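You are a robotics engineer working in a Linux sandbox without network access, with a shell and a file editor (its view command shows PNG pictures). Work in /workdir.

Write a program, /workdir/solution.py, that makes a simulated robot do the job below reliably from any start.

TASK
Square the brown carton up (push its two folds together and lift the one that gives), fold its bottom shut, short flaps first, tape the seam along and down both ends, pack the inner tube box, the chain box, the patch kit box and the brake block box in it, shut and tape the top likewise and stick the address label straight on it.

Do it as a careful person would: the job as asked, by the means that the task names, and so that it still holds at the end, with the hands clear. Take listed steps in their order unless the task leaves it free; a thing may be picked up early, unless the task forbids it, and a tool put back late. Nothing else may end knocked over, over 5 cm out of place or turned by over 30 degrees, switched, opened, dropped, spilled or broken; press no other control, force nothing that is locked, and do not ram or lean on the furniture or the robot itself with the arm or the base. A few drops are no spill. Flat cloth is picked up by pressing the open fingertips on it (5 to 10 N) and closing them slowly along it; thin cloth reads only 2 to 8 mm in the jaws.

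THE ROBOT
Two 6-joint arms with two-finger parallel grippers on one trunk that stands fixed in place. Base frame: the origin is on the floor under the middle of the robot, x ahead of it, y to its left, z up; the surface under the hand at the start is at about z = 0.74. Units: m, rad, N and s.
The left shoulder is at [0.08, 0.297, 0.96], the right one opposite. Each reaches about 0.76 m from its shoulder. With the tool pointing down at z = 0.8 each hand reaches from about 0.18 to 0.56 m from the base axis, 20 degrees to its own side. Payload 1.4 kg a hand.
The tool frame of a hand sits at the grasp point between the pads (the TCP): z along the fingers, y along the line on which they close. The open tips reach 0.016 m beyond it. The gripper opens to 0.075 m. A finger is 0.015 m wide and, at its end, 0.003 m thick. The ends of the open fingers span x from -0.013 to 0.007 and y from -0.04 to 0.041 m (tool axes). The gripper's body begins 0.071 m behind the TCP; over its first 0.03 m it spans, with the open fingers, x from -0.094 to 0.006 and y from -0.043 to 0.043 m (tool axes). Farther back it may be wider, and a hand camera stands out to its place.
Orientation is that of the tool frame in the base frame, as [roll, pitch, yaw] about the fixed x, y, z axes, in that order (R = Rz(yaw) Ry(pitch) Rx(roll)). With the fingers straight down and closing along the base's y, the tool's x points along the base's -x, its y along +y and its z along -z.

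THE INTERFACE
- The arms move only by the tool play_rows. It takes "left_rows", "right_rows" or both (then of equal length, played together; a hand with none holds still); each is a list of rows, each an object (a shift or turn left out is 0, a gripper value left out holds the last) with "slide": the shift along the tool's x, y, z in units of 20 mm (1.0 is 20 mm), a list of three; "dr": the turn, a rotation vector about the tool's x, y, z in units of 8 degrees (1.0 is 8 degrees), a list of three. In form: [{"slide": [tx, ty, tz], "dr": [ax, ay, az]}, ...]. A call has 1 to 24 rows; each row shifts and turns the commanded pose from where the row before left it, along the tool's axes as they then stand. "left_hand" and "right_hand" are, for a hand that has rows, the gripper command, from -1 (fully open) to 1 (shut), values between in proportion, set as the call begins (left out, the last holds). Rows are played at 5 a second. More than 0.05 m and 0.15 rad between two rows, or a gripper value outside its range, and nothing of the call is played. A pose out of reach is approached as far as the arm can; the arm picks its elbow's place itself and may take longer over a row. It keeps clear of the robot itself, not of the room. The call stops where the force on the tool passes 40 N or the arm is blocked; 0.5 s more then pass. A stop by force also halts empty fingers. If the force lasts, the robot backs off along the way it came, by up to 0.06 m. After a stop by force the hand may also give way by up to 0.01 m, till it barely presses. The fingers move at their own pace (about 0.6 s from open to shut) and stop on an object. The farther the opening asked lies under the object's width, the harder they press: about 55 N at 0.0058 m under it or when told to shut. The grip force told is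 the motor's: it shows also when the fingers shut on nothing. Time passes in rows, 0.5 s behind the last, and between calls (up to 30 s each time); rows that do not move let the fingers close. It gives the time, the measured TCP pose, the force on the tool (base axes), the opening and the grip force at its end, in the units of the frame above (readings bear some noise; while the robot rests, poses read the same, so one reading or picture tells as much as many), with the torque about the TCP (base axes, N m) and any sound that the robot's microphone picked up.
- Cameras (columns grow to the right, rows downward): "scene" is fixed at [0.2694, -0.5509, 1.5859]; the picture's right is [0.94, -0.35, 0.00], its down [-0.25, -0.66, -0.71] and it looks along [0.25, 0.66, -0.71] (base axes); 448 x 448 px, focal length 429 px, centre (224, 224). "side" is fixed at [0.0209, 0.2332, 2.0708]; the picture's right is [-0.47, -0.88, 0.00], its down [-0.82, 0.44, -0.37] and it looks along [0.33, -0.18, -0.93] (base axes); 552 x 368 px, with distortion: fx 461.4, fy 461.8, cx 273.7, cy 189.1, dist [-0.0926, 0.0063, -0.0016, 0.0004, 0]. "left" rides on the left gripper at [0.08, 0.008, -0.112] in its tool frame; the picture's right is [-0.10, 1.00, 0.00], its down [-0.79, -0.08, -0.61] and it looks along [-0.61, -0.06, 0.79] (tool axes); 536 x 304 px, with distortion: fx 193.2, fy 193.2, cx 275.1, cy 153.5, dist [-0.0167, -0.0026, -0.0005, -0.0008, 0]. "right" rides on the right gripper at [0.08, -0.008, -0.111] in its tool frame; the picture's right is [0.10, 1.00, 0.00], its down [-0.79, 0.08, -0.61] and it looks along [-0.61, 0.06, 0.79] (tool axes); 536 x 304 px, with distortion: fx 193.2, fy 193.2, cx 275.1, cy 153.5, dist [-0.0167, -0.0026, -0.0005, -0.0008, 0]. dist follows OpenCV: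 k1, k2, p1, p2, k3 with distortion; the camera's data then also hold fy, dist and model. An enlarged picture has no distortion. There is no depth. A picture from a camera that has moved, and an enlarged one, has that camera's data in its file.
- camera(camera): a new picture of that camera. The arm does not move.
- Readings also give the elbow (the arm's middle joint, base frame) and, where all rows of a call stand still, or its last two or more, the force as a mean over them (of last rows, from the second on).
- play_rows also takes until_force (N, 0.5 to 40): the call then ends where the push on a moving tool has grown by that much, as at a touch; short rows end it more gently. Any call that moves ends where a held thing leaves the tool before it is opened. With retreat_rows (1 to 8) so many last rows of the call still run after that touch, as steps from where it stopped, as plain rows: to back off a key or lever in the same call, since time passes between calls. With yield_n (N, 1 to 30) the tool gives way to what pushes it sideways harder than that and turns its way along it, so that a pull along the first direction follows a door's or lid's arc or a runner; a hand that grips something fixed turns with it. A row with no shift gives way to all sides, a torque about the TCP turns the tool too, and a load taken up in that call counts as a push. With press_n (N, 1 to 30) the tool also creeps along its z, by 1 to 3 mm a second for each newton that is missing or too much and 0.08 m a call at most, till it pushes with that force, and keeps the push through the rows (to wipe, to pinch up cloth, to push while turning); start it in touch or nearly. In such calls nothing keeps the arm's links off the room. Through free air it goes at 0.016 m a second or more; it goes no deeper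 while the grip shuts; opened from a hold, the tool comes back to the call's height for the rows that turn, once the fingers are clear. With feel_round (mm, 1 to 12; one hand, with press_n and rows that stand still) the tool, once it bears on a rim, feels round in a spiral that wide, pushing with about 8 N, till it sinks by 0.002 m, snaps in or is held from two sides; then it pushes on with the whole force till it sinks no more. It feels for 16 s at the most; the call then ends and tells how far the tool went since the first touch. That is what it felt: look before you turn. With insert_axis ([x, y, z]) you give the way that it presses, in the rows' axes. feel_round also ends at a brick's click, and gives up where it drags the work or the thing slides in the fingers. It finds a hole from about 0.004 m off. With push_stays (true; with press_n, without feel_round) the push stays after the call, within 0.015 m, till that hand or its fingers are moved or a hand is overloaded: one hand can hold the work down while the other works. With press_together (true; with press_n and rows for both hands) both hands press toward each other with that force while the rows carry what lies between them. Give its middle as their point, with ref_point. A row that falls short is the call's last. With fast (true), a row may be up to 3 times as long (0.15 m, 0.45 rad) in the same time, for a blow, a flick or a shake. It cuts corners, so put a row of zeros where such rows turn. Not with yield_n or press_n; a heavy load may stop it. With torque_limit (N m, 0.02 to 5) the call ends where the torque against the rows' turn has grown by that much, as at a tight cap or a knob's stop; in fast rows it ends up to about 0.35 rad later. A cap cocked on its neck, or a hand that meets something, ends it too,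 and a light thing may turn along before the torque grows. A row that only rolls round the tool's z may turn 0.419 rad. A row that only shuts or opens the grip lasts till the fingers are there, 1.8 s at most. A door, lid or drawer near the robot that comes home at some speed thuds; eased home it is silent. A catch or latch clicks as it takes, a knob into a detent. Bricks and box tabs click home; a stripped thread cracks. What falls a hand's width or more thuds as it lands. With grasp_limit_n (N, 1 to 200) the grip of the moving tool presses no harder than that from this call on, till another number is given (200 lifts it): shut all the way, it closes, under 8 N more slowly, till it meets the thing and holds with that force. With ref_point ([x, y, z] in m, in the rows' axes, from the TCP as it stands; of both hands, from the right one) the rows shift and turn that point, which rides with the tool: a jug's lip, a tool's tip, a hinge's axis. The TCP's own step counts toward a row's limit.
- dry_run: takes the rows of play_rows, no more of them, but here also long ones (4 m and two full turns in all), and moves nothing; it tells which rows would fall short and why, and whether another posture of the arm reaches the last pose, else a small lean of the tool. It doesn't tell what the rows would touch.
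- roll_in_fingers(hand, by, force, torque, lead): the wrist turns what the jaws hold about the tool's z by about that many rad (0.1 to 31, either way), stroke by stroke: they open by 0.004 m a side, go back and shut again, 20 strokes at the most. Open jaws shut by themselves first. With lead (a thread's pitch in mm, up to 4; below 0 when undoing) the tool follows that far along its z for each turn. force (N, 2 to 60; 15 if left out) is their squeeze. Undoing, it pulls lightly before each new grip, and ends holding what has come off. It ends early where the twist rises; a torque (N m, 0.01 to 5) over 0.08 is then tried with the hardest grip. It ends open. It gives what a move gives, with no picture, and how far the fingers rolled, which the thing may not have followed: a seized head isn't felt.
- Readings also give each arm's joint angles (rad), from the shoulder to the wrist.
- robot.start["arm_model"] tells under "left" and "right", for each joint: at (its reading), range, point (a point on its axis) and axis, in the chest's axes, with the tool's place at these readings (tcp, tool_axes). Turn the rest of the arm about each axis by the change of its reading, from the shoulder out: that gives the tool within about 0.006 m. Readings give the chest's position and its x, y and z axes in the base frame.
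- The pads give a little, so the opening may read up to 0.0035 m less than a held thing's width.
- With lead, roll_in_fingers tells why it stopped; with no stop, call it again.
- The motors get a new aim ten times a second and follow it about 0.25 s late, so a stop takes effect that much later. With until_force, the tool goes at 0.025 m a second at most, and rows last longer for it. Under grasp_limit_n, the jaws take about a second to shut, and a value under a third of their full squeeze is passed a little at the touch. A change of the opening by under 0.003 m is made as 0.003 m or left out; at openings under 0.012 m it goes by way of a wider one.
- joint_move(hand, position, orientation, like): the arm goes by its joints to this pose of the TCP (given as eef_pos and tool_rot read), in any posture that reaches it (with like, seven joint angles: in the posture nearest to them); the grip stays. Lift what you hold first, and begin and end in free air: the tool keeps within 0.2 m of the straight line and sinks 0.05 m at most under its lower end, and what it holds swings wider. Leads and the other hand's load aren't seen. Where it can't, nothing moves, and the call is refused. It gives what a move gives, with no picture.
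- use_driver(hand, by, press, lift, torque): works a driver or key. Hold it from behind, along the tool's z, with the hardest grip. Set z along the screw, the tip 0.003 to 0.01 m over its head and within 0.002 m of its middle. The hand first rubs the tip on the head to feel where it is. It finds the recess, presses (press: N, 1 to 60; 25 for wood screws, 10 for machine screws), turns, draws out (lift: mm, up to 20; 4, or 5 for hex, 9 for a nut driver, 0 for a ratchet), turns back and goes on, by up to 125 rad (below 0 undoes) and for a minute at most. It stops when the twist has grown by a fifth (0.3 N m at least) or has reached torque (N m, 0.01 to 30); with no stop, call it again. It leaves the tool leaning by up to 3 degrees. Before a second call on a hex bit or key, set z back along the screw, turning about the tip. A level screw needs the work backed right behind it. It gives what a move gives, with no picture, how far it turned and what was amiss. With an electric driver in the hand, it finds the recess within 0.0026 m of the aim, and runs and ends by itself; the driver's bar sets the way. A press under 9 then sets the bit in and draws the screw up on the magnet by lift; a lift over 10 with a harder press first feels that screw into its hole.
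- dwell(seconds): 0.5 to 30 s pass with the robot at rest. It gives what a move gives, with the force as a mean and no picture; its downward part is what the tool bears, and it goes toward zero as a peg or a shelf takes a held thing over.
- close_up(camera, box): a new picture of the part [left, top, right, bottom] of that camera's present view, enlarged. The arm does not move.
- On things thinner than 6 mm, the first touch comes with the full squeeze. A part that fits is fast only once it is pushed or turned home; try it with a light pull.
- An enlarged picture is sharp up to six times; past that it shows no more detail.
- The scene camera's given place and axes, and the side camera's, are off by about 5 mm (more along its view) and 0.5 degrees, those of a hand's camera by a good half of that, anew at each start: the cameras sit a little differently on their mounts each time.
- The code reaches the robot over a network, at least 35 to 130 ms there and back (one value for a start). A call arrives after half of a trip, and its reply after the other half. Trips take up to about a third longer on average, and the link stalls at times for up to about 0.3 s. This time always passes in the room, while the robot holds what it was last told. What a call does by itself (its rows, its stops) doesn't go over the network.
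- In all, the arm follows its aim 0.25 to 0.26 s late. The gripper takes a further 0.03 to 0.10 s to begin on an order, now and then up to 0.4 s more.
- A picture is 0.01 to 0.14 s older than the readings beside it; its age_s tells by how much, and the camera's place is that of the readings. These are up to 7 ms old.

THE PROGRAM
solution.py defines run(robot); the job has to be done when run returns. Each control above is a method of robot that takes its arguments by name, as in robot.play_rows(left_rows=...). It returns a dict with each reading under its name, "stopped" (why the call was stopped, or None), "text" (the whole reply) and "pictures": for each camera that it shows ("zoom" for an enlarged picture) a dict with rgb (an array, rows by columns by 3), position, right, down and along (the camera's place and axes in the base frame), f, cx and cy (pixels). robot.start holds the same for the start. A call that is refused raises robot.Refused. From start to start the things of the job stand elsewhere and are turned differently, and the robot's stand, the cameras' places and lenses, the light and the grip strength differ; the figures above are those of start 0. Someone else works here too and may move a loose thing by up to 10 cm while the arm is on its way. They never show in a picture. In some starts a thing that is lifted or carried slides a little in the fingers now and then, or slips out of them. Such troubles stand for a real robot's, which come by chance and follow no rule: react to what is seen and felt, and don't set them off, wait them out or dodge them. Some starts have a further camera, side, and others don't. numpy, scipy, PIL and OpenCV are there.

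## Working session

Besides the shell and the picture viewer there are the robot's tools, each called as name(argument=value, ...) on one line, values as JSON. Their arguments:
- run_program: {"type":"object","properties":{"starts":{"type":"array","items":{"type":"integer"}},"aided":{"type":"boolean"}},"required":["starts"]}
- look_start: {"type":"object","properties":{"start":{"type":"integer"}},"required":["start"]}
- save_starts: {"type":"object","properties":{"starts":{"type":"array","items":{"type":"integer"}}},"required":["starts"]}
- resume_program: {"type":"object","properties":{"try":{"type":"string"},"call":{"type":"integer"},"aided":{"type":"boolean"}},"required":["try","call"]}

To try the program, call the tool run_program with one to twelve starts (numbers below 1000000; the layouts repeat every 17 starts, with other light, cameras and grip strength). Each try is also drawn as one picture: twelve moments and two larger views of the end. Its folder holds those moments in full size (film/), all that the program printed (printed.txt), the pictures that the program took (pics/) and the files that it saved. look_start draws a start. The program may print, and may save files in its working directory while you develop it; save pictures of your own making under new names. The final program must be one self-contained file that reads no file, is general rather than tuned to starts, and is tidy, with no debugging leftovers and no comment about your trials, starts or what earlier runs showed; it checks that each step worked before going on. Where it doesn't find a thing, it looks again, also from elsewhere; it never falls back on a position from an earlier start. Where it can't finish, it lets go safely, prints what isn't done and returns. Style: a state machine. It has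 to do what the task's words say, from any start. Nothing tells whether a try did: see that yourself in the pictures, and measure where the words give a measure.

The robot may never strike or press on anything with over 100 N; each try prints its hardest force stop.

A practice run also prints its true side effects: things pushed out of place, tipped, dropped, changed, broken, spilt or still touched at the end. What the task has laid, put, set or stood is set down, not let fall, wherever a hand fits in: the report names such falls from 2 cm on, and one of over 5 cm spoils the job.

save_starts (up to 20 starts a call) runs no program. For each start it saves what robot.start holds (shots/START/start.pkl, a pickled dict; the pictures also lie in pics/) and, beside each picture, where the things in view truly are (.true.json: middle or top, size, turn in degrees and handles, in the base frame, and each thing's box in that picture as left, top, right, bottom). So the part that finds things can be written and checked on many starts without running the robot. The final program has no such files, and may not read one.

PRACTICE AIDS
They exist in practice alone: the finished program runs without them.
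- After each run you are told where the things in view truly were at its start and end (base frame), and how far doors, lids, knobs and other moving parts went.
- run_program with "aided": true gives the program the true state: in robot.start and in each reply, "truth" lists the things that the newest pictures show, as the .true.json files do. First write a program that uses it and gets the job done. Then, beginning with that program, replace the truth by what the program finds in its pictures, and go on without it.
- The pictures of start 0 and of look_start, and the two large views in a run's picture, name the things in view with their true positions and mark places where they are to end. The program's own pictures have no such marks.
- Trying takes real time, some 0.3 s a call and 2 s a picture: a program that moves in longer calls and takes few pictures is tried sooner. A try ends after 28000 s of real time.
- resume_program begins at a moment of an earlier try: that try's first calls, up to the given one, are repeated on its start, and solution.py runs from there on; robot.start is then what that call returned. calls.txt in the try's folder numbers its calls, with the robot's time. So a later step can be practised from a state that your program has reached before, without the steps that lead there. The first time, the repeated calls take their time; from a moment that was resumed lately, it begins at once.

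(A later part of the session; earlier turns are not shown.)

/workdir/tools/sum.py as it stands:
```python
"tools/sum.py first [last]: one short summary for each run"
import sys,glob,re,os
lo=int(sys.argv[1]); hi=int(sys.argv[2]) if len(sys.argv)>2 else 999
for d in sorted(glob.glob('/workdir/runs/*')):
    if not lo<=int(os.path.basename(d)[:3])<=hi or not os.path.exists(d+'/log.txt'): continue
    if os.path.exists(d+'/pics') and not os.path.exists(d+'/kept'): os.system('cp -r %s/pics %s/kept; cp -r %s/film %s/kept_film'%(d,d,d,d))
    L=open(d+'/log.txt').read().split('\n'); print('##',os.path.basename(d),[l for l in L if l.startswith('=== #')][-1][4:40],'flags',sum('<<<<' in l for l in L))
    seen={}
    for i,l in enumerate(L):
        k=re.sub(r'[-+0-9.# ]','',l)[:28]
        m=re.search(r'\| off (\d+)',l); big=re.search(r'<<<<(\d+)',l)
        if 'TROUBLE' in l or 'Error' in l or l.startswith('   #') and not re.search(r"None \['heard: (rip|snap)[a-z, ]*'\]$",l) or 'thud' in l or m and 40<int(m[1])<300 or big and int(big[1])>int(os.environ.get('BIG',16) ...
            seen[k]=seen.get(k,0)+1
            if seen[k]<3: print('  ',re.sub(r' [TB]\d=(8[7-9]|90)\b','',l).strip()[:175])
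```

run_program(starts=[147,133,119,120,121,122], aided=true)

```text
start 147: the program ran to its end; ended at 1481 s after 770 calls; force stops 0; side effects: none; picture: runs/117_start147/film.png
truly, at the start (base frame, m): brown carton middle [0.45, -0.09, 0.742], turned -90.0 degrees; inner tube box middle [0.476, 0.132, 0.761], turned 29.0 degrees; brown carton inside top [0.405, -0.09, 0.823], turned -90.0 degrees; chain box middle [0.33, 0.24, 0.755], turned -128.0 degrees; patch kit box middle [0.626, -0.011, 0.752], turned 76.0 degrees; brake block box middle [0.511, 0.27, 0.755], turned 147.0 degrees; address label middle [0.625, 0.14, 0.815], turned -90.0 degrees; brown carton left bottom flap middle [0.363, -0.06, 0.748], turned to 0.0 degrees (shut 90.0, open 0.0); brown carton front bottom flap middle [0.359, -0.09, 0.742], turned to 0.0 degrees (shut 90.0, open 0.0); brown carton back bottom flap middle [0.359, -0.25, 0.751], turned to 0.0 degrees (shut 90.0, open 0.0); brown carton left wall middle [0.45, -0.06, 0.748], turned to 2.0 degrees (shut 90.0, open 0.0); brown carton right bottom flap middle [0.362, -0.28, 0.745], turned to -0.0 degrees (shut 90.0, open 0.0); label feeder middle [0.651, 0.14, 0.777], turned -90.0 degrees; brown carton left top flap middle [0.537, -0.06, 0.748], turned to 0.0 degrees (shut 90.0, open 0.0); brown carton back wall middle [0.45, -0.25, 0.751], turned to 178.0 degrees (shut 90.0, open 0.0); brown carton right wall middle [0.45, -0.28, 0.745], turned to 2.0 degrees (shut 90.0, open 0.0)
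truly, at the end (base frame, m): brown carton middle [0.476, -0.102, 0.792], turned -96.0 degrees; inner tube box middle [0.394, -0.146, 0.768], turned -95.0 degrees; brown carton inside top [0.395, -0.093, 0.748], turned -96.0 degrees; chain box middle [0.401, -0.034, 0.762], turned -96.0 degrees; patch kit box middle [0.626, -0.011, 0.752], turned 76.0 degrees; brake block box middle [0.511, 0.27, 0.755], turned 147.0 degrees; address label middle [0.625, 0.14, 0.815], turned -90.0 degrees; brown carton right top flap middle [0.383, -0.206, 0.88], turned to -0.1 degrees (shut 90.0, open 0.0); brown carton back top flap middle [0.314, -0.087, 0.884], turned to 1.2 degrees (shut 90.0, open 0.0); brown carton front top flap middle [0.476, -0.102, 0.884], turned to 0.5 degrees (shut 90.0, open 0.0); brown carton right wall middle [0.383, -0.206, 0.792], turned to 89.1 degrees (shut 90.0, open 0.0); brown carton left top flap middle [0.406, 0.017, 0.88], turned to 0.1 degrees (shut 90.0, open 0.0)
truly, parts that move: brown carton left bottom flap turns from 90 (shut) to 0 (open) degrees: 0 at the start, -3.3 to 111.7 on the way, 89.9 at the end; brown carton front bottom flap turns from 90 (shut) to 0 (open) degrees: 0 at the start, 0 to 90.3 on the way, 90.2 at the end; brown carton back bottom flap turns from 90 (shut) to 0 (open) degrees: 0 at the start, 0 to 90.3 on the way, 90.2 at the end; brown carton left wall turns from 90 (shut) to 0 (open) degrees: 2 at the start, 2 to 135 on the way, 89.1 at the end; brown carton right bottom flap turns from 90 (shut) to 0 (open) degrees: -0 at the start, -7.4 to 111.7 on the way, 89.9 at the end; brown carton left top flap turns from 90 (shut) to 0 (open) degrees: 0 at the start, 0 to 0.1 on the way, 0.1 at the end; brown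 carton back wall turns from 90 (shut) to 0 (open) degrees: 178 at the start, 45 to 178 on the way, 90.9 at the end; brown carton right wall turns from 90 (shut) to 0 (open) degrees: 2 at the start, 2 to 135 on the way, 89.1 at the end
open_up: neither fold gives
tape_far_end: a move was cut short: left hand out of reach, approached as far as the arm can: row 5 (row 5: the arm would meet the other arm; short by
fetch_box: no posture serves to fetch the patch kit box
fetch_box: no posture serves to fetch the patch kit box
fetch_box: no posture serves to fetch the patch kit box
fetch_box: no posture serves to fetch the patch kit box
fetch_box: no posture serves to fetch the patch kit box
fetch_box: no posture serves to fetch the patch kit box
fetch_box: no posture serves to fetch the patch kit box
fetch_box: no posture serves to fetch the patch kit box
fetch_box: no posture serves to fetch the patch kit box

start 133: the program ran to its end; ended at 1686 s after 1007 calls; force stops 0; side effects: none; picture: runs/117_start133/film.png
truly, at the start (base frame, m): brown carton middle [0.4, -0.04, 0.742], turned -90.0 degrees; inner tube box middle [0.32, 0.155, 0.761], turned 2.0 degrees; brown carton inside top [0.355, -0.04, 0.823], turned -90.0 degrees; chain box middle [0.298, 0.248, 0.755], turned 59.0 degrees; patch kit box middle [0.45, 0.15, 0.752], turned -93.0 degrees; brake block box middle [0.423, 0.265, 0.755], turned -76.0 degrees; address label middle [0.575, 0.19, 0.815], turned -90.0 degrees; brown carton front bottom flap middle [0.309, -0.04, 0.742], turned to 0.0 degrees (shut 90.0, open 0.0); brown carton left bottom flap middle [0.313, -0.01, 0.748], turned to 0.0 degrees (shut 90.0, open 0.0); brown carton left wall middle [0.4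, -0.01, 0.748], turned to 2.0 degrees (shut 90.0, open 0.0); brown carton back bottom flap middle [0.309, -0.2, 0.751], turned to 0.0 degrees (shut 90.0, open 0.0); brown carton back wall middle [0.4, -0.2, 0.751], turned to 178.0 degrees (shut 90.0, open 0.0); brown carton right bottom flap middle [0.313, -0.23, 0.745], turned to -0.0 degrees (shut 90.0, open 0.0); brown carton right wall middle [0.4, -0.23, 0.745], turned to 2.0 degrees (shut 90.0, open 0.0); brown carton left top flap middle [0.487, -0.01, 0.748], turned to 0.0 degrees (shut 90.0, open 0.0); brown carton front top flap middle [0.491, -0.04, 0.742], turned to 0.0 degrees (shut 90.0, open 0.0)
truly, at the end (base frame, m): brown carton middle [0.475, -0.089, 0.792], turned -92.0 degrees; inner tube box middle [0.392, -0.139, 0.768], turned 89.0 degrees; chain box middle [0.398, -0.029, 0.762], turned 88.0 degrees; patch kit box middle [0.389, -0.144, 0.801], turned -91.0 degrees; address label middle [0.357, -0.094, 0.845], turned 178.0 degrees; brown carton right top flap middle [0.389, -0.16, 0.839], turned to 90.0 degrees (shut 90.0, open 0.0); brown carton back top flap middle [0.352, -0.089, 0.843], turned to 90.3 degrees (shut 90.0, open 0.0); brown carton right wall middle [0.389, -0.2, 0.792], turned to 88.2 degrees (shut 90.0, open 0.0); brown carton front top flap middle [0.434, -0.088, 0.843], turned to 90.2 degrees (shut 90.0, open 0.0)
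truly, parts that move: brown carton front bottom flap turns from 90 (shut) to 0 (open) degrees: 0 at the start, -1.5 to 90.3 on the way, 90 at the end; brown carton left bottom flap turns from 90 (shut) to 0 (open) degrees: 0 at the start, 0 to 116.4 on the way, 89.7 at the end; brown carton left wall turns from 90 (shut) to 0 (open) degrees: 2 at the start, 2 to 135 on the way, 88.2 at the end; brown carton back bottom flap turns from 90 (shut) to 0 (open) degrees: 0 at the start, -1.5 to 90.3 on the way, 90 at the end; brown carton back wall turns from 90 (shut) to 0 (open) degrees: 178 at the start, 45 to 178 on the way, 91.8 at the end; brown carton right bottom flap turns from 90 (shut) to 0 (open) degrees: -0 at the start, -0 to 113.1 on the way, 89.7 at the end; brown carton right wall turns from 90 (shut) to 0 (open) degrees: 2 at the start, 2 to 135 on the way, 88.2 at the end; brown carton left top flap turns from 90 (shut) to 0 (open) degrees: 0 at the start, -0.4 to 111.2 on the way, 90 at the end
pack: no posture serves to pack the patch kit box
tape: the gun has turned in the fingers
retrieve_gun: no posture serves to put the gun down
Done.

start 119: the program ran to its end; ended at 1621 s after 845 calls; force stops 0; side effects: none; picture: runs/117_start119/film.png
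truly, at the start (base frame, m): brown carton middle [0.45, 0.01, 0.742], turned -90.0 degrees; inner tube box middle [0.333, 0.246, 0.761], turned 156.0 degrees; brown carton inside top [0.405, 0.01, 0.823], turned -90.0 degrees; chain box middle [0.392, 0.388, 0.755], turned 113.0 degrees; patch kit box middle [0.627, 0.092, 0.752], turned 46.0 degrees; brake block box middle [0.491, 0.398, 0.755], turned 154.0 degrees; address label middle [0.625, 0.24, 0.815], turned -90.0 degrees; red tape gun middle [0.498, -0.383, 0.769], turned 5.0 degrees; brown carton right bottom flap middle [0.362, -0.18, 0.745], turned to -0.0 degrees (shut 90.0, open 0.0); brown carton left bottom flap middle [0.363, 0.04, 0.748], turned to 0.0 degrees (shut 90.0, open 0.0); brown carton back bottom flap middle [0.359, -0.15, 0.751], turned to 0.0 degrees (shut 90.0, open 0.0); brown carton front bottom flap middle [0.359, 0.01, 0.742], turned to 0.0 degrees (shut 90.0, open 0.0); brown carton left wall middle [0.45, 0.04, 0.748], turned to 2.0 degrees (shut 90.0, open 0.0); brown carton back wall middle [0.45, -0.15, 0.751], turned to 178.0 degrees (shut 90.0, open 0.0); brown carton left top flap middle [0.537, 0.04, 0.748], turned to 0.0 degrees (shut 90.0, open 0.0); brown carton back top flap middle [0.541, -0.15, 0.751], turned to 0.0 degrees (shut 90.0, open 0.0)
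truly, at the end (base frame, m): brown carton middle [0.475, -0.094, 0.792], turned -94.0 degrees; inner tube box middle [0.392, -0.14, 0.768], turned 86.0 degrees; brown carton inside top [0.393, -0.088, 0.748], turned -94.0 degrees; chain box middle [0.404, -0.027, 0.762], turned 85.0 degrees; patch kit box middle [0.389, -0.152, 0.801], turned -93.0 degrees; brake block box middle [0.314, 0.1, 0.755], turned 179.0 degrees; address label middle [0.625, 0.24, 0.815], turned -90.0 degrees; brown carton left wall middle [0.401, 0.021, 0.792], turned to 88.4 degrees (shut 90.0, open 0.0); brown carton left top flap middle [0.401, 0.021, 0.88], turned to 0.0 degrees (shut 90.0, open 0.0); brown carton left bottom flap middle [0.399, -0.019, 0.746], turned to 89.9 degrees (shut 90.0, open 0.0); brown carton back wall middle [0.311, -0.086, 0.792], turned to 91.6 degrees (shut 90.0, open 0.0); brown carton back top flap middle [0.312, -0.086, 0.884], turned to 1.2 degrees (shut 90.0, open 0.0); brown carton back bottom flap middle [0.352, -0.089, 0.742], turned to 90.2 degrees (shut 90.0, open 0.0); brown carton front bottom flap middle [0.434, -0.091, 0.742], turned to 90.2 degrees (shut 90.0, open 0.0); brown carton front top flap middle [0.475, -0.094, 0.884], turned to 0.2 degrees (shut 90.0, open 0.0); brown carton right bottom flap middle [0.387, -0.161, 0.746], turned to 89.9 degrees (shut 90.0, open 0.0)
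truly, parts that move: brown carton right bottom flap turns from 90 (shut) to 0 (open) degrees: -0 at the start, -0 to 115.4 on the way, 89.9 at the end; brown carton left bottom flap turns from 90 (shut) to 0 (open) degrees: 0 at the start, 0 to 112.1 on the way, 89.9 at the end; brown carton back bottom flap turns from 90 (shut) to 0 (open) degrees: 0 at the start, -1 to 90.3 on the way, 90.2 at the end; brown carton front bottom flap turns from 90 (shut) to 0 (open) degrees: 0 at the start, -0.7 to 90.3 on the way, 90.2 at the end; brown carton left wall turns from 90 (shut) to 0 (open) degrees: 2 at the start, 2 to 135 on the way, 88.4 at the end; brown carton back wall turns from 90 (shut) to 0 (open) degrees: 178 at the start, 45 to 178 on the way, 91.6 at the end; brown carton left top flap turns from 90 (shut) to 0 (open) degrees: 0 at the start, 0 to 0 on the way, 0 at the end; brown carton back top flap turns from 90 (shut) to 0 (open) degrees: 0 at the start, 0 to 1.2 on the way, 1.2 at the end
pack: the brake block box is not to be seen
pack: the brake block box is not to be seen
pack: the brake block box is not to be seen
pack: the brake block box is not to be seen
pack: the brake block box is not to be seen
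pack: the brake block box is not to be seen
pack: the brake block box is not to be seen
pack: the brake block box is not to be seen
pack: the brake block box is not to be seen
pack: the brake block box is not to be seen
pack: the brake block box is not to be seen

start 120: the program ran to its end; ended at 1902 s after 1114 calls; force stops 0; side effects: none; picture: runs/117_start120/film.png
truly, at the start (base frame, m): brown carton middle [0.352, -0.032, 0.742], turned -91.0 degrees; inner tube box middle [0.38, 0.217, 0.761], turned 26.0 degrees; brown carton inside top [0.307, -0.031, 0.823], turned -91.0 degrees; chain box middle [0.356, 0.404, 0.755], turned 135.0 degrees; patch kit box middle [0.491, 0.152, 0.752], turned -108.0 degrees; brake block box middle [0.466, 0.344, 0.755], turned -97.0 degrees; address label middle [0.599, 0.275, 0.815], turned -95.0 degrees; brown carton left bottom flap middle [0.265, 0.0, 0.748], turned to 0.0 degrees (shut 90.0, open 0.0); brown carton front bottom flap middle [0.26, -0.03, 0.742], turned to 0.0 degrees (shut 90.0, open 0.0); brown carton left wall middle [0.352, -0.002, 0.748], turned to 2.0 degrees (shut 90.0, open 0.0); brown carton back bottom flap middle [0.257, -0.19, 0.751], turned to 0.0 degrees (shut 90.0, open 0.0); brown carton back wall middle [0.348, -0.192, 0.751], turned to 178.0 degrees (shut 90.0, open 0.0); brown carton left top flap middle [0.44, -0.004, 0.748], turned to 0.0 degrees (shut 90.0, open 0.0); brown carton front top flap middle [0.443, -0.034, 0.742], turned to 0.0 degrees (shut 90.0, open 0.0); brown carton right bottom flap middle [0.26, -0.22, 0.745], turned to -0.0 degrees (shut 90.0, open 0.0); brown carton right wall middle [0.348, -0.222, 0.745], turned to 2.0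 degrees (shut 90.0, open 0.0)
truly, at the end (base frame, m): brown carton middle [0.476, -0.101, 0.792], turned -96.0 degrees; inner tube box middle [0.388, -0.145, 0.768], turned -96.0 degrees; chain box middle [0.404, -0.031, 0.762], turned -97.0 degrees; patch kit box middle [0.39, -0.151, 0.801], turned 84.0 degrees; brake block box middle [0.402, -0.034, 0.792], turned 84.0 degrees; address label middle [0.346, -0.096, 0.845], turned 173.0 degrees; brown carton right top flap middle [0.387, -0.164, 0.839], turned to 90.0 degrees (shut 90.0, open 0.0); brown carton back top flap middle [0.354, -0.089, 0.843], turned to 90.2 degrees (shut 90.0, open 0.0); brown carton right wall middle [0.383, -0.204, 0.792], turned to 89.6 degrees (shut 90.0, open 0.0); brown carton front top flap middle [0.436, -0.097, 0.843], turned to 90.2 degrees (shut 90.0, open 0.0)
truly, parts that move: brown carton left bottom flap turns from 90 (shut) to 0 (open) degrees: 0 at the start, 0 to 112.1 on the way, 89.7 at the end; brown carton front bottom flap turns from 90 (shut) to 0 (open) degrees: 0 at the start, 0 to 90.3 on the way, 90 at the end; brown carton left wall turns from 90 (shut) to 0 (open) degrees: 2 at the start, 2 to 135 on the way, 89.6 at the end; brown carton back bottom flap turns from 90 (shut) to 0 (open) degrees: 0 at the start, 0 to 90.3 on the way, 90 at the end; brown carton back wall turns from 90 (shut) to 0 (open) degrees: 178 at the start, 45 to 178 on the way, 90.4 at the end; brown carton left top flap turns from 90 (shut) to 0 (open) degrees: 0 at the start, -2.2 to 107.9 on the way, 90 at the end; brown carton front top flap turns from 90 (shut) to 0 (open) degrees: 0 at the start, -0.2 to 90.3 on the way, 90.2 at the end; brown carton right bottom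 flap turns from 90 (shut) to 0 (open) degrees: -0 at the start, -0 to 103.8 on the way, 89.7 at the end
tape: the tape does not take
tape: the gun is not to be seen
tape: the gun is not to be seen
Done.

start 121: the program ran to its end; ended at 2047 s after 1199 calls; force stops 0; side effects: none; picture: runs/117_start121/film.png
truly, at the start (base frame, m): brown carton middle [0.331, 0.069, 0.742], turned -80.0 degrees; inner tube box middle [0.252, 0.461, 0.761], turned 144.0 degrees; brown carton inside top [0.287, 0.061, 0.823], turned -80.0 degrees; chain box middle [0.337, 0.337, 0.755], turned 15.0 degrees; patch kit box middle [0.362, 0.244, 0.752], turned -83.0 degrees; brake block box middle [0.231, 0.276, 0.755], turned -29.0 degrees; address label middle [0.513, 0.328, 0.815], turned -89.0 degrees; brown carton left bottom flap middle [0.239, 0.082, 0.748], turned to 0.0 degrees (shut 90.0, open 0.0); brown carton front bottom flap middle [0.241, 0.052, 0.742], turned to 0.0 degrees (shut 90.0, open 0.0); brown carton left wall middle [0.325, 0.098, 0.748], turned to 2.0 degrees (shut 90.0, open 0.0); brown carton back bottom flap middle [0.269, -0.105, 0.751], turned to 0.0 degrees (shut 90.0, open 0.0); brown carton back wall middle [0.359, -0.089, 0.751], turned to 178.0 degrees (shut 90.0, open 0.0); brown carton left top flap middle [0.411, 0.114, 0.748], turned to 0.0 degrees (shut 90.0, open 0.0); brown carton right bottom flap middle [0.279, -0.134, 0.745], turned to -0.0 degrees (shut 90.0, open 0.0); brown carton front top flap middle [0.42, 0.085, 0.742], turned to 0.0 degrees (shut 90.0, open 0.0); brown carton right wall middle [0.365, -0.119, 0.745], turned to 2.0 degrees (shut 90.0, open 0.0)
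truly, at the end (base frame, m): brown carton middle [0.473, -0.114, 0.792], turned -97.0 degrees; inner tube box middle [0.387, -0.157, 0.768], turned -96.0 degrees; chain box middle [0.397, -0.048, 0.762], turned 83.0 degrees; patch kit box middle [0.387, -0.163, 0.801], turned -96.0 degrees; brake block box middle [0.393, -0.052, 0.792], turned 82.0 degrees; address label middle [0.349, -0.107, 0.845], turned 174.0 degrees; brown carton right top flap middle [0.383, -0.175, 0.839], turned to 89.9 degrees (shut 90.0, open 0.0); brown carton back top flap middle [0.351, -0.099, 0.843], turned to 90.2 degrees (shut 90.0, open 0.0); brown carton right wall middle [0.378, -0.215, 0.792], turned to 90.1 degrees (shut 90.0, open 0.0); brown carton front top flap middle [0.432, -0.109, 0.843], turned to 90.0 degrees (shut 90.0, open 0.0); red tape gun middle [0.38, -0.335, 0.769], turned 0.0 degrees
truly, parts that move: brown carton left bottom flap turns from 90 (shut) to 0 (open) degrees: 0 at the start, 0 to 111.1 on the way, 89.7 at the end; brown carton front bottom flap turns from 90 (shut) to 0 (open) degrees: 0 at the start, 0 to 90.3 on the way, 90 at the end; brown carton left wall turns from 90 (shut) to 0 (open) degrees: 2 at the start, 2 to 135 on the way, 90.1 at the end; brown carton back bottom flap turns from 90 (shut) to 0 (open) degrees: 0 at the start, 0 to 90.3 on the way, 90 at the end; brown carton back wall turns from 90 (shut) to 0 (open) degrees: 178 at the start, 45 to 178 on the way, 89.9 at the end; brown carton left top flap turns from 90 (shut) to 0 (open) degrees: 0 at the start, -1.7 to 109.7 on the way, 89.9 at the end; brown carton right bottom flap turns from 90 (shut) to 0 (open) degrees: -0 at the start, -1.3 to 109.5 on the way, 89.7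 at the end; brown carton front top flap turns from 90 (shut) to 0 (open) degrees: 0 at the start, 0 to 90.2 on the way, 90 at the end
tape_far_end: a move was cut short: left hand out of reach, approached as far as the arm can: row 6 (row 6: the arm would meet the other arm; short by
tape_far_end: the roller did not get over the edge
take_stock: the left arm has no free way
take_stock: the left arm has no free way
take_stock: a move was cut short: right hand out of reach, approached as far as the arm can: row 1 (row 1: the arm is stretched; short by 0.011 m and 
tape_far_end: a move was cut short: stopped in row 1 (right hand): the held thing left the tool; the commanded pose is now the measured one
Done.

start 122: the program ran to its end; ended at 1882 s after 1116 calls; force stops 0; side effects: none; picture: runs/117_start122/film.png
truly, at the start (base frame, m): inner tube box middle [0.461, 0.283, 0.761], turned -176.0 degrees; brown carton inside top [0.405, -0.09, 0.823], turned -90.0 degrees; chain box middle [0.363, 0.169, 0.755], turned -29.0 degrees; patch kit box middle [0.5, 0.062, 0.752], turned 15.0 degrees; brake block box middle [0.51, 0.15, 0.755], turned -72.0 degrees; address label middle [0.625, 0.14, 0.815], turned -90.0 degrees; brown carton left bottom flap middle [0.363, -0.06, 0.748], turned to 0.0 degrees (shut 90.0, open 0.0); brown carton front bottom flap middle [0.359, -0.09, 0.742], turned to 0.0 degrees (shut 90.0, open 0.0); brown carton left wall middle [0.45, -0.06, 0.748], turned to 2.0 degrees (shut 90.0, open 0.0); brown carton back bottom flap middle [0.359, -0.25, 0.751], turned to 0.0 degrees (shut 90.0, open 0.0); brown carton back wall middle [0.45, -0.25, 0.751], turned to 178.0 degrees (shut 90.0, open 0.0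); brown carton left top flap middle [0.537, -0.06, 0.748], turned to 0.0 degrees (shut 90.0, open 0.0); brown carton front top flap middle [0.541, -0.09, 0.742], turned to 0.0 degrees (shut 90.0, open 0.0); brown carton back top flap middle [0.541, -0.25, 0.751], turned to 0.0 degrees (shut 90.0, open 0.0); label feeder middle [0.651, 0.14, 0.777], turned -90.0 degrees
truly, at the end (base frame, m): brown carton middle [0.48, -0.103, 0.792], turned -97.0 degrees; inner tube box middle [0.393, -0.144, 0.768], turned 83.0 degrees; brown carton inside top [0.398, -0.093, 0.748], turned -97.0 degrees; patch kit box middle [0.391, -0.153, 0.801], turned -98.0 degrees; address label middle [0.357, -0.098, 0.846], turned 173.0 degrees; brown carton right top flap middle [0.388, -0.165, 0.839], turned to 90.0 degrees (shut 90.0, open 0.0); brown carton back top flap middle [0.357, -0.092, 0.843], turned to 90.2 degrees (shut 90.0, open 0.0); brown carton right wall middle [0.384, -0.206, 0.792], turned to 88.2 degrees (shut 90.0, open 0.0); brown carton front top flap middle [0.439, -0.098, 0.843], turned to 90.2 degrees (shut 90.0, open 0.0); brown carton back wall middle [0.317, -0.087, 0.792], turned to 91.8 degrees (shut 90.0, open 0.0)
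truly, parts that move: brown carton left bottom flap turns from 90 (shut) to 0 (open) degrees: 0 at the start, 0 to 114.8 on the way, 89.7 at the end; brown carton front bottom flap turns from 90 (shut) to 0 (open) degrees: 0 at the start, 0 to 90.3 on the way, 90 at the end; brown carton left wall turns from 90 (shut) to 0 (open) degrees: 2 at the start, 2 to 135 on the way, 88.2 at the end; brown carton back bottom flap turns from 90 (shut) to 0 (open) degrees: 0 at the start, 0 to 90.3 on the way, 90 at the end; brown carton back wall turns from 90 (shut) to 0 (open) degrees: 178 at the start, 45 to 178 on the way, 91.8 at the end; brown carton left top flap turns from 90 (shut) to 0 (open) degrees: 0 at the start, -1.4 to 109.4 on the way, 90 at the end; brown carton front top flap turns from 90 (shut) to 0 (open) degrees: 0 at the start, -0.3 to 90.3 on the way, 90.2 at the end; brown carton back top flap turns from 90 (shut) to 0 (open) degrees: 0 at the start, -0.7 to 90.3 on the way, 90.2 at the end
tape_far_end: a move was cut short: right hand out of reach, approached as far as the arm can: row 2 (row 2: the arm would meet the other arm; short b
take_stock: a move was cut short: right hand out of reach, approached as far as the arm can: row 16 (row 16: the arm is stretched; short by 0.011 m an
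pack: the brake block box is not to be seen
tape: the gun is not to be seen
Done.
```

```bash
cd /workdir; python3 tools/sum.py 117
```

```text
## 117_start119 #839 pack t=1606 cpu=228  flags 14
   #239 hold_seam carton 0.391 -0.093 0.871 u87 z-1.00 th88 T3=4 | off 8 slr 5.03/0.11 1s -4 +3 -1 yaw-0.2 th-1 T0-19 <<<<19
   #256 tape carton 0.392 -0.094 0.871 u87 z-1.00 th88 T3=-3 | off 2 sl 2.66/0.12 1s -5 +3 -1 yaw-0.6 th-1 T0-19 T3+7 <<<<19
   #594 take_box brake block box [0.311 0.102 0.755] -2 | off 56 sr 1.16/0.16 0s -3 +2 +0 yaw-1.1
   TROUBLE the brake block box is not to be seen #602 ['pack:2636', 'take_box:2602', 'approach:2091', 'find:1897']
   TROUBLE the brake block box is not to be seen #627 ['pack:2636', 'take_box:2602', 'approach:2091', 'find:1897']
## 117_start120 #1113 finish t=1898 cpu=208  flags 33
   #223 hold_seam carton 0.383 -0.091 0.871 u85 z-1.00 th89 B1=43 T3=3 | off 11 slr 5.43/0.06 0s -2 -0 -1 yaw-0.0 th-0 B1+47 <<<<47
   #245 tape carton 0.383 -0.091 0.871 u85 z-1.00 th89 B1=43 | off 1 sl 3.98/0.06 0s -2 -1 -1 yaw+0.2 th-0 B1+47 T3+3 <<<<47
   TROUBLE the tape does not take #254 ['tape:2536']
   #520 None ["left hand out of reach, approached as far as the arm can: row 1 (row 1: the arm can't take that pose from this posture; short by 0.0 m and 0.052 rad)"]
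   #604 pack chain box [ 0.413 -0.018  0.762] 88 | off 27 sr 0.92/0.10 0s +16 +11 +0 yaw+3.2 <<<<24
   #673 None ["left hand out of reach, approached as far as the arm can: row 1 (row 1: the arm can't take that pose from this posture; short by 0.0 m and 0.052 rad)"]
   TROUBLE the gun is not to be seen #837 ['tape:2527', 'take_gun:2189', 'approach:2091', 'find:1897']
   TROUBLE the gun is not to be seen #876 ['tape:2527', 'take_gun:2189', 'approach:2091', 'find:1897']
   #897 take_stock gun [ 0.393 -0.496  0.769] 54 | off 78 lslr 0.33/0.04 1s
   #902 take_gun gun [ 0.368 -0.49   0.769] 27 | off 73 sr 0.70/0.01 0s +10 -3 +0 yaw+1.2 <<<<13
## 117_start121 #1198 finish t=2044 cpu=195  flags 15
   #180 None ["right hand out of reach, approached as far as the arm can: row 1 (row 1: the arm can't take that pose from this posture; short by 0.0 m and 0.07 rad)"]
   #304 None ['left hand out of reach, approached as far as the arm can: row 6 (row 6: the arm would meet the other arm; short by 0.01 m and 0.0 rad)']
   TROUBLE a move was cut short: left hand out of reach, approached as far as the arm can: row 6 (row 6: the arm would meet the other arm; short by 0.01 m and 0.0 rad) #306 ['tap
   TROUBLE the roller did not get over the edge #779 ['tape_far_end:2557']
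   #781 None ['left hand out of reach, approached as far as the arm can: row 4 (row 4: the arm would meet the other arm; short by 0.006 m and 0.017 rad)']
   TROUBLE the left arm has no free way #784 ['take_stock:2028', 'let_go:2171', 'stand_back:2102', 'travel:1388', 'find_route:664']
   TROUBLE the left arm has no free way #786 ['take_stock:2028', 'let_go:2171', 'stand_back:2102', 'travel:1388', 'find_route:664']
   #791 None ['right hand out of reach, approached as far as the arm can: row 1 (row 1: the arm is stretched; short by 0.011 m and 0.0 rad)']
   TROUBLE a move was cut short: right hand out of reach, approached as far as the arm can: row 1 (row 1: the arm is stretched; short by 0.011 m and 0.0 rad) #793 ['take_stock:20
   #1082 stopped in row 1 (right hand): the held thing left the tool; the commanded pose is now the measured one []
   TROUBLE a move was cut short: stopped in row 1 (right hand): the held thing left the tool; the commanded pose is now the measured one #1084 ['tape_far_end:2564', 'put_down:214
## 117_start122 #1115 finish t=1878 cpu=201  flags 12
   #47 take_in chain box [0.358 0.18  0.755] -26 | off 283 slrl 6.68/1.22 2s -4 +5 +0 yaw+2.9 <<<<11
   #307 None ['right hand out of reach, approached as far as the arm can: row 2 (row 2: the arm would meet the other arm; short by 0.007 m and 0.035 rad)']
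   TROUBLE a move was cut short: right hand out of reach, approached as far as the arm can: row 2 (row 2: the arm would meet the other arm; short by 0.007 m and 0.035 rad) #309 [
   #314 None ['right hand out of reach, approached as far as the arm can: row 16 (row 16: the arm is stretched; short by 0.011 m and 0.035 rad)', 'heard: snap']
   TROUBLE a move was cut short: right hand out of reach, approached as far as the arm can: row 16 (row 16: the arm is stretched; short by 0.011 m and 0.035 rad) #316 ['take_stoc
   TROUBLE the brake block box is not to be seen #774 ['pack:2638', 'put_down:2143', 'find:1897']
   TROUBLE the gun is not to be seen #908 ['tape:2527', 'take_gun:2189', 'approach:2091', 'find:1897']
## 117_start133 #1006 finish t=1682 cpu=182  flags 7
   #470 take_box patch kit box [0.5   0.22  0.752] -94 | off 90 sl 1.20/0.10 0s -3 +3 +0 yaw-2.7 <<<<8
   TROUBLE no posture serves to pack the patch kit box #470 ['pack:2636', 'take_box:2602', 'approach:2087', 'plan:2598', 'best_of:615']
   TROUBLE the gun has turned in the fingers #749 ['tape:2532']
   TROUBLE no posture serves to put the gun down #755 ['retrieve_gun:2215', 'let_go:2174', 'put_down:2141', 'best_of:615']
## 117_start147 #770 fetch_box t=1481 cpu=259  flags 32
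   TROUBLE neither fold gives #168 ['open_up:2299']
   #188 take_stock chain box [0.254 0.348 0.755] -56 | off 254 lslr 0.00/0.00 0s -76 +108 +0 yaw+72.0 <<<<240
   #280 squeeze_folds carton 0.401 -0.164 0.763 u87 z-0.00 th14  | off 21 slr 5.87/0.16 3s -11 -1 +13 yaw+0.1 th-3  <<<<17
   #458 None ['left hand out of reach, approached as far as the arm can: row 5 (row 5: the arm would meet the other arm; short by 0.009 m and 0.0 rad)']
   TROUBLE a move was cut short: left hand out of reach, approached as far as the arm can: row 5 (row 5: the arm would meet the other arm; short by 0.009 m and 0.0 rad) #460 ['ta
   #631 pack chain box [ 0.402 -0.005  0.762] -86 | off 42 sr 0.51/0.14 0s +1 +29 +0 yaw+9.8 <<<<44
   TROUBLE no posture serves to fetch the patch kit box #632 ['fetch_box:2621', 'approach:2087', 'plan:2617', 'best_of:615']
   TROUBLE no posture serves to fetch the patch kit box #651 ['fetch_box:2621', 'approach:2087', 'plan:2617', 'best_of:615']
```

```bash
cd /workdir; cat src/55_eyes.py
```

```text
# ---------------------------------------------------------------- finding things

def alone(block):
    return [block]


def gun_reds(gun):
    """The gun's handle, and its hub as a twelve-sided disc."""
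    hub = [Block(ROLL + 0.025 * UP, turn(UP, angle), vec(0.0345, 0.0092, 0.0002)) for angle in range(0, 180, 30)]
    return [moved(part, ORIGIN, gun) for part in hub + [Block(HANDLE, LEVEL, HANDLE_HALF - vec(0.002, 0.0005, 0.001))]]


def box_look(**colours):
    return Look(alone, evidence(white=0, plaster=0, dark=0, **colours), printed=True)


LOOKS = {'carton': Look(Carton.blocks, evidence(card=1, tape=1, dark=0, white=0, red=0, orange=0, yellow=0, green=0, blue=0), True),
         'gun': Look(gun_reds, evidence(red=1, dark=0, white=0, tape=0, orange=0)),
         'sign': Look(alone, evidence(white=1, dark=0, plaster=0, card=0, tape=0)),
         'feeder': Look(alone, evidence(dark=1, white=0)),
         'label': Look(alone, evidence(white=1, plaster=0, dark=-0.5)),
         'table': Look(alone, evidence(**{**dict.fromkeys(PALETTE, 0), 'wood': 1, 'plaster': -1, 'white': -1})),
         'inner tube box': box_look(blue=1),
         'chain box': box_look(yellow=1, tape=0, card=-0.3),
         'patch kit box': box_look(green=1),
         'brake block box': box_look(orange=1, tape=0.8, red=0, card=0)}

# How freely a thing shifts (m) and turns (degrees) in a fit, and how far it is sought.
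ON_TABLE = vec(0.02, 0.02, 0, 0, 0, 8)
GUN_IN_HAND, BOX_IN_HAND = vec(0.005, 0.002, 0.005, 1, 5, 2), vec(0.004, 0.002, 0.004, 0.5, 1, 0.5)
NEARBY, TUMBLED, ANYWHERE = vec(0.13, 0.13, 50), vec(0.13, 0.13, 180), vec(0.33, 0.65, 180)
WORKSPACE = vec(0.42, -0.05, TABLE)
TAPE_GAIN = 0.12    # how much warmer in colour tape is than card, at least
# The spots on the end walls and the seam where tape is looked for, in the lid's frame, and which way each faces.
TAPE_SPOTS = np.array([(along, 0, 0.002) for along in np.linspace(-0.103, 0.103, 21)]
                      + [(side * 0.115, 0, -depth) for side in (-1, 1) for depth in (0.01, 0.02, 0.03, 0.04)])
TAPE_FACES = np.array([UP if z > 0 else np.sign(x) * AHEAD for x, _, z in TAPE_SPOTS])
HALVES = {'feeder': FEEDER_HALF, 'gun': GUN_HALF, **{name: slot.half for name, slot in SLOTS.items()}}


class Sighting(namedtuple('Sighting', 'thing support doubt')):
    """A pose of a thing, and how much of the pictures speaks for it and against it, in whole views of it."""

    def worth(self):
        return self.support - 2 * self.doubt

    def trusted(self, share=0.6):
        return self.support > 0.25 and self.doubt < share * self.support


def nudged(thing, x):
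    """A thing shifted and turned by six numbers; for the carton, nine more bend its corner and its flaps."""
    centre, axes = thing.centre + x[:3], rotation(x[3:6] * DEG) @ thing.axes
    if isinstance(thing, Block):
        return thing._replace(centre=centre, axes=axes)
    corner, *bends = np.r_[x[6:], np.zeros(9)]
    carton = thing.changed(centre, axes, thing.corner + corner)
    return (carton if carton.upper_end() else carton.resting()).changed(
        flaps={key: min(angle + bend, 90 if key[0] in LONG_SIDES else 130) for (key, angle), bend in zip(thing.flaps.items(), bends)})


def scan(look, guess, pictures, reach):
    """The pose, within a reach of the guess, at which a thing and the pixels of its colour overlap best."""
    random = np.random.default_rng(0)
    blocks = look.parts(guess)
    areas = vec(*[np.sort(block.half)[1:].prod() for block in blocks])
    points = np.array([blocks[i].centre - guess.centre + blocks[i].axes @ (blocks[i].half * np.sin(random.uniform(-1.3, 1.3, 3)))
                       for i in random.choice(len(blocks), 90, p=areas / areas.sum())])
    moves = random.uniform(-1, 1, (6000, 3)) * reach
    for strictness, step in ((0, 1), (0.5, 0.6), (1, 0.3), (2, 0.15), (2, 0)):
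        places = guess.centre + moves[:, None] * vec(1, 1, 0) + points @ turn(UP, -moves[:, 2])
        seen = (picture.evidence_at(places) for picture in pictures)
        votes = sum(np.where(part > 0, part, strictness * part).mean(1) for part in seen)
        if not look.printed:    # other things share the colours of the boxes
            votes += sum(2 * picture.explained(blocks, guess.centre, moves) for picture in pictures)
        moves = np.repeat(moves[np.argsort(-votes)[:30]], 40, 0)
        moves += random.normal(0, step, moves.shape) * np.minimum(reach, (0.012, 0.012, 15))
    return nudged(guess, vec(*moves[0, :2], 0, 0, 0, moves[0, 2]))


def appraise(look, thing, pictures, point):
    votes = sum(picture.agreement(look.parts(thing), point) for picture in pictures)
    return Sighting(thing, *votes / max(4 * np.sort(block.half)[1:].prod() for block in look.parts(thing)))


def locate(look, guesses, pictures, others, spread, reach):
    """The best sighting of a thing in some pictures: near one of the guesses, or else within reach of them."""
    def refined(guess):
        reaches = (0.022, 0.012, 0.007, 0.004) if look.creased else (0.012, 0.008, 0.005, 0.003)
        x = fit(lambda x: look.parts(nudged(guess, x)), spread, pictures, reaches, look.creased)
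        return appraise(look, nudged(guess, x), pictures, guesses[0].centre)

    for picture in pictures:
        picture.attend(look, others)
    near = max(map(refined, guesses), key=Sighting.worth)
    if near.support > 0.5 and near.doubt < 0.02 * near.support:
        return near
    return max([near] + [refined(scan(look, guess, pictures, reach)) for guess in guesses], key=Sighting.worth)


def flat_carton_in(pictures):
    flat = Carton(WORKSPACE, axes_from(AHEAD, LEFT), 2).resting()
    return locate(LOOKS['carton'], [flat], pictures, TRUNK, ON_TABLE, vec(0.25, 0.35, 60)).thing


def play_of(carton):
    """How far the carton's pose, corner and flaps are likely to be from what is expected."""
    if carton.corner < 45:
        return np.r_[ON_TABLE, 6, np.full(8, 0.5)]
    covered = {end: min(carton.flaps[side, end] for side in LONG_SIDES) > 80 for end in (TOP, BOTTOM)}
    return np.r_[ON_TABLE, 1 if max(carton.flaps.values()) > 80 else 6,
                 [0 if covered[end] and side in SHORT_SIDES or carton.wall(side).axes[2, 0] < -0.95
                  else 12 if end == carton.upper_end() else 4 for side, end in carton.flaps]]


def locate_carton(guesses, pictures, others, reach):
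    look, spread = LOOKS['carton'], play_of(guesses[0])
    sighting = locate(look, guesses, pictures, others, spread, reach)
    if sighting.doubt > 0.1 * sighting.support and guesses[0].is_loose() and guesses[0].corner > 45:
        askew = [nudged(guesses[0], np.r_[np.zeros(6), change]) for change in (-30, 25)]
        sighting = max(sighting, locate(look, askew, pictures, others, spread, reach), key=Sighting.worth)
    if sighting.thing.is_shut(58):
        # Tape and print pass for the edge of a raised flap, so only the outline can tell that a flap is up.
        shut = appraise(look, sighting.thing.bent(range(4), 90), pictures, guesses[0].centre)
        if shut.worth() > sighting.worth() - 0.02 * len(pictures) * guesses[0].is_shut():
            return shut
    return sighting


def slid(hold, x):
    return hold._replace(point=hold.point + hold.axes @ x[:3], axes=hold.axes @ rotation(x[3:] * DEG))


def pose_held(arm, hold, thing):
    return moved(ORIGIN._replace(half=thing.half), Block(*hold[:3]), Block(*arm.measured(hold.at)[:3]))


class Eyes:
    """Takes the pictures, and keeps the world up to date with them."""

    def __init__(self, hands, world):
        self.hands, self.world = hands, world
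        data = hands.robot.start['pictures']
        self.cameras = {None: Camera('scene', data['scene']), **{arm: Camera(arm.name, data[arm.name], arm) for arm in hands.arms}}
        self.first = {arm: Picture(camera, data[camera.name], hands) for arm, camera in self.cameras.items()}
        self.learn_tints(self.first.values())
        self.surveyed = False

    def learn_tints(self, pictures):
        for camera in self.cameras.values():
            camera.tint = tint_of(np.vstack([picture.colours[::4, ::4].reshape(-1, 3)
                                             for picture in pictures if picture.camera is camera]))
        for picture in pictures:
            picture.shares = None

    def shoot(self, arm=None):
        camera = self.cameras[arm]
        return Picture(camera, self.hands.robot.camera(camera=camera.name)['pictures'][camera.name], self.hands)

    def close_up(self, point, radius):
        """An enlarged picture by the scene camera of what lies round a point."""
        whole = self.first[None]
        pixel, depth = whole.project(point)
        half = min(radius * whole.focal[0] / depth, whole.size.min() / 2)
        pixel = np.clip(pixel, half, whole.size - half)
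        reply = self.hands.robot.close_up(camera='scene', box=np.r_[pixel - half, pixel + half].astype(int).tolist())
        return Picture(self.cameras[None], reply['pictures']['zoom'], self.hands)

    def viewpoints(self, arm, point, blocks, count, direction=-UP):
        """Aims from which a hand's camera looks at a point, as unlike each other as can be."""
        lens = self.cameras[arm].mount
        index, across, distance = grid(np.arange(len(ATTITUDES)), (-0.45, 0, 0.45), (0.25, 0.33))
        sight = unit(np.outer(across, AHEAD) + vec(0, -0.3, 1)) @ lens.axes.T
        aims = Aim(point, ATTITUDES[index], lens.centre + distance[:, None] * sight)
        aims = pick(aims, dot(aims.axes, sight[:, None]) @ unit(direction) > 0.72)
        blocks = [block._replace(margin=block.margin + 0.01) for block in blocks]
        q, cost = posture_costs(arm, Stage(aims, blocks, 0, self.hands.spheres_of_other(arm)))
        cost += np.maximum(0.27 - arm.chain(q).position[:, 0], 0) * 50
        q, chosen = q[cost < min(cost.min() + 0.5, TIGHT)], [arm.solve(arm.aim)]
        for _ in range(min(count, len(q))):
            chosen.append(q[np.argmax(np.min([norm((q - other) * LEVERS) for other in chosen], 0))])
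        for i in range(1, len(chosen)):
            chosen[i:] = sorted(chosen[i:], key=lambda other: np.abs(other - chosen[i - 1]).max())
        return [arm.aim_of(q) for q in chosen[1:]]

    def calibrate(self, carton, pictures):
        """Find how the arms and cameras are off, from pictures of a carton that lay still; give its pose."""
        def model(x):
            for arm, part in zip(self.hands.arms, x[6:24].reshape(2, 9)):
                taught = arm.joints(vec(0.35, 0.2 * arm.side, 0.85), DOWN)
                arm.offset, arm.shift = part[:6], part[6:] + arm.chain(taught).position - arm.chain(taught + part[:6]).position
            for camera, part in zip(self.cameras.values(), x[24:].reshape(3, 6)):
                camera.error = part
            for picture in pictures:
                picture.place()
            return nudged(carton, x[:6]).blocks()

        arm_spread = np.r_[vec(0.8, 0.6, 0.7, 3, 2, 3) * DEG, 0.004, 0.004, 0.004]
        scene_spread, hand_spread = np.r_[0.006, 0.006, 0.01, [0.5 * DEG] * 3], np.r_[0.003, 0.003, 0.006, [0.3 * DEG] * 3]
        spread = np.r_[ON_TABLE, arm_spread, arm_spread, scene_spread, hand_spread, hand_spread]
        x = fit(model, spread, pictures, (0.06, 0.045, 0.03, 0.02, 0.012, 0.007, 0.004, 0.003), False)
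        model(x)
        for arm in self.hands.arms:
            arm.aim = arm.aim_of(arm.true_joints(arm.wanted - arm.trim))
        return nudged(carton, x[:6])

    def survey(self):
        """Look at the flat carton from many sides, to learn both where things are and how the arms are off."""
        pictures = list(self.first.values())
        for arm in self.hands.arms:
            self.hands.travel(arm, arm.raised(), [block for block in UNSEEN if clearance(*arm.spheres(arm.read), [block]) > 0])
        self.take_in(pictures + self.look_round((2 * flat_carton_in(pictures).centre + WORKSPACE) / 3, UNSEEN, 8))

    def take_in(self, pictures):
        """Calibrate, and find everything; twice over, since things hide each other."""
        things = self.world.things
        self.learn_tints(pictures)
        things['carton'] = self.calibrate(flat_carton_in(pictures), pictures)
        self.find_table(pictures)
        sign = Block(vec(self.world.table_edge + 0.52, things['carton'].centre[1], TABLE + 0.131), turn(LEFT, 35), SIGN_HALF)
        things['sign'] = self.sight('sign', [sign], pictures, vec(0.07, 0.2, 20)).thing
        for name, half in HALVES.items():
            things[name] = self.sight(name, [Block(WORKSPACE + half[2] * UP, LEVEL, half)], pictures, ANYWHERE).thing
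        for name in ('carton', *HALVES):
            self.seek(name, [things[name]], pictures)
        feeder = things['feeder'].centre
        label = self.seek('label', [Block(vec(*feeder[:2], LABEL_HEIGHT), LEVEL, LABEL_HALF)], pictures, vec(0.05, 0.05, 180))
        if (feeder - label.centre) @ label.axes[:, 0] < 0:
            things['label'] = label._replace(axes=turn(UP, 180) @ label.axes)
        self.surveyed = True

    def find_table(self, pictures):
        """Find the table's front edge, and the walls and shelves at its ends, in a map of where wood shows."""
        xs, ys = np.arange(-0.1, 1.2, 0.005), np.arange(-1.1, 0.9, 0.005)
        points = np.stack(np.broadcast_arrays(xs[:, None], ys, TABLE), -1)
        for picture in pictures:
            picture.attend(LOOKS['table'], self.world.carton.blocks() + TRUNK)
        seen = np.array([picture.evidence_at(points) for picture in pictures])
        wood = seen.sum(0) / (np.abs(seen).sum(0) + 1)
        sums = cv2.matchTemplate(np.float32(wood), np.ones(np.rint(TABLE_SIZE / 0.005).astype(int), np.float32), cv2.TM_CCORR)
        front, right = np.unravel_index(sums.argmax(), sums.shape)
        self.world.table_edge = xs[front]
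        self.world.walls = [Block(vec(0, ys[right] + beyond, 1), LEVEL, vec(1.5, 0.1, 1), margin)
                            for beyond, margin in ((-0.1, 0), (TABLE_SIZE[1] + 0.1, 0.04))]

    def look_round(self, point, blocks, count):
        """Pictures of what lies round a point, from several places by each hand that is free; it ends raised."""
        hands, pictures = self.hands, []
        hands.travel(hands.right, hands.right.raised(), blocks)
        for arm in [arm for arm in hands.arms if not arm.aim.force.any()]:
            for i, aim in enumerate(self.viewpoints(arm, point, blocks, count)):
                hands.travel(arm, aim, blocks, rest=1)
                pictures += [self.shoot(arm)] + [self.close_up(point, 0.3) for _ in range(i % 4 == 0)]
            hands.travel(arm, arm.raised(), blocks)
        return pictures + [self.shoot()]

    def glance(self, point, radius):
        """Pictures of what lies round a point, by the cameras that have it in view from where they are."""
        pictures = [self.close_up(point, radius)]
        for arm in self.hands.arms:
            lens = moved(self.cameras[arm].mount, ORIGIN, Block(*arm.measured()[:3]))
            x, y, z = (point - lens.centre) @ lens.axes
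            if max(abs(x) - 1.4 * z, abs(y) - 0.8 * z) < radius / 3:
                pictures.append(self.shoot(arm))
        return pictures

    def sight(self, name, guesses, pictures, reach=NEARBY):
        others = self.world.screens(name, *['carton'] * (name == 'label'))
        if name == 'carton':
            return locate_carton(guesses, pictures, others, reach)
        return locate(LOOKS[name], guesses, pictures, others, ON_TABLE, reach)

    def find(self, name, *expected):
        """Find a thing where it is expected or was last seen, or near there, without moving."""
        guesses = expected or [self.world.things[name]]
        sighting = self.sight(name, guesses, self.glance(guesses[0].centre, 0.28 if name in ('carton', 'gun') else 0.17))
        surprise = name == 'carton' and min(apart(guess, sighting.thing) for guess in guesses) > 0.03
        if not sighting.trusted(0.15 if surprise else 0.6):
            raise Trouble(f'the {name} is not to be seen')
        self.world.things[name] = sighting.thing
        return sighting.thing

    def confirm(self, expected, within=0.025):
        """Find the carton after work that should have left it in its place."""
        carton = self.find('carton', expected)
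        if apart(carton, expected) > within:
            raise Trouble('the carton did not stay in its place')
        return carton

    def find_held(self, arm, name, hold, thing):
        """A hold as the pictures show it: the thing may have shifted and turned between the pads."""
        def parts(guess):
            return LOOKS[name].parts(pose_held(arm, guess, thing))

        def refined(guess):
            found = slid(guess, fit(lambda x: parts(slid(guess, x)), spread, pictures, (0.012, 0.008, 0.005, 0.003), False))
            return Sighting(found, *sum(picture.agreement(parts(found), centre) for picture in pictures))

        spread, angles = (GUN_IN_HAND, (0, -26, -13, 13, 26)) if name == 'gun' else (BOX_IN_HAND, (0,))
        centre = pose_held(arm, hold, thing).centre
        pictures = [self.shoot(arm)] if name == 'gun' else self.glance(centre, 2 * thing.half[0])
        for picture in pictures:
            picture.attend(LOOKS[name], self.world.screens())
        near, *turned = (refined(slid(hold, vec(0, 0, 0, 0, angle, 0))) for angle in angles)
        return max([near._replace(support=1.05 * near.support)] + turned, key=Sighting.worth).thing

    def tape_gains(self, picture):
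        """By how much the spots that are to be taped are warmer in colour than the card beside them."""
        lid = self.world.carton.lid()
        points = lid.centre + (TAPE_SPOTS[:, None] + np.outer((-0.05, -0.008, 0.008, 0.05), LEFT)) @ lid.axes.T
        facing = dot(unit(picture.pose.centre - points), (TAPE_FACES @ lid.axes.T)[:, None])
        picture.attend(LOOKS['carton'], self.world.screens('carton'))
        pixels, depth = picture.project(points)
        warmth = picture.sample(picture.colours[..., 0], pixels) - picture.camera.tint[0]
        warmth = np.where(picture.shows(pixels, depth) & (facing > 0.25), np.maximum(warmth, -0.15), np.nan)
        return np.nan_to_num(warmth[:, 1:3].min(1) - np.fmax(warmth[:, 0], warmth[:, 3]))

    def tape_shows(self):
        """At which of its spots tape is to be seen; the hands look where need be, clear of flaps that may have risen."""
        hands, carton = self.hands, self.world.carton
        blocks = self.world.everything() + sprung_back(carton).blocks()
        shows = self.tape_gains(self.close_up(carton.centre, 0.2)) > TAPE_GAIN
        for arm in hands.arms:
            out = arm.side * carton.along()
            for aim in self.viewpoints(arm, carton.lid().centre + LENGTH / 2 * out, blocks, 3, -out - 0.8 * UP):
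                if not shows.all():
                    hands.travel(arm, aim, blocks, rest=1)
                    shows |= self.tape_gains(self.shoot(arm)) > TAPE_GAIN
            hands.travel(arm, arm.raised(), blocks)
        return shows

    def seek(self, name, guesses, pictures, reach=NEARBY):
        """Find a thing in these pictures; failing that, look from above where it was, then all over the table."""
        sighting = self.sight(name, guesses, pictures, reach)
        for point in (guesses[0].centre, WORKSPACE + 0.3 * LEFT, WORKSPACE - 0.3 * LEFT):
            if not sighting.trusted():
                pictures = self.look_round(point, self.world.everything(), 2)
                sighting = self.sight(name, [nudged(guess, np.r_[(point - guess.centre)[:2], np.zeros(4)]) for guess in guesses],
                                      pictures, reach + vec(0.12, 0.12, 0))
        if not sighting.trusted():
            raise Trouble(f'the {name} is nowhere to be found')
        self.world.things[name] = sighting.thing
        return sighting.thing
```

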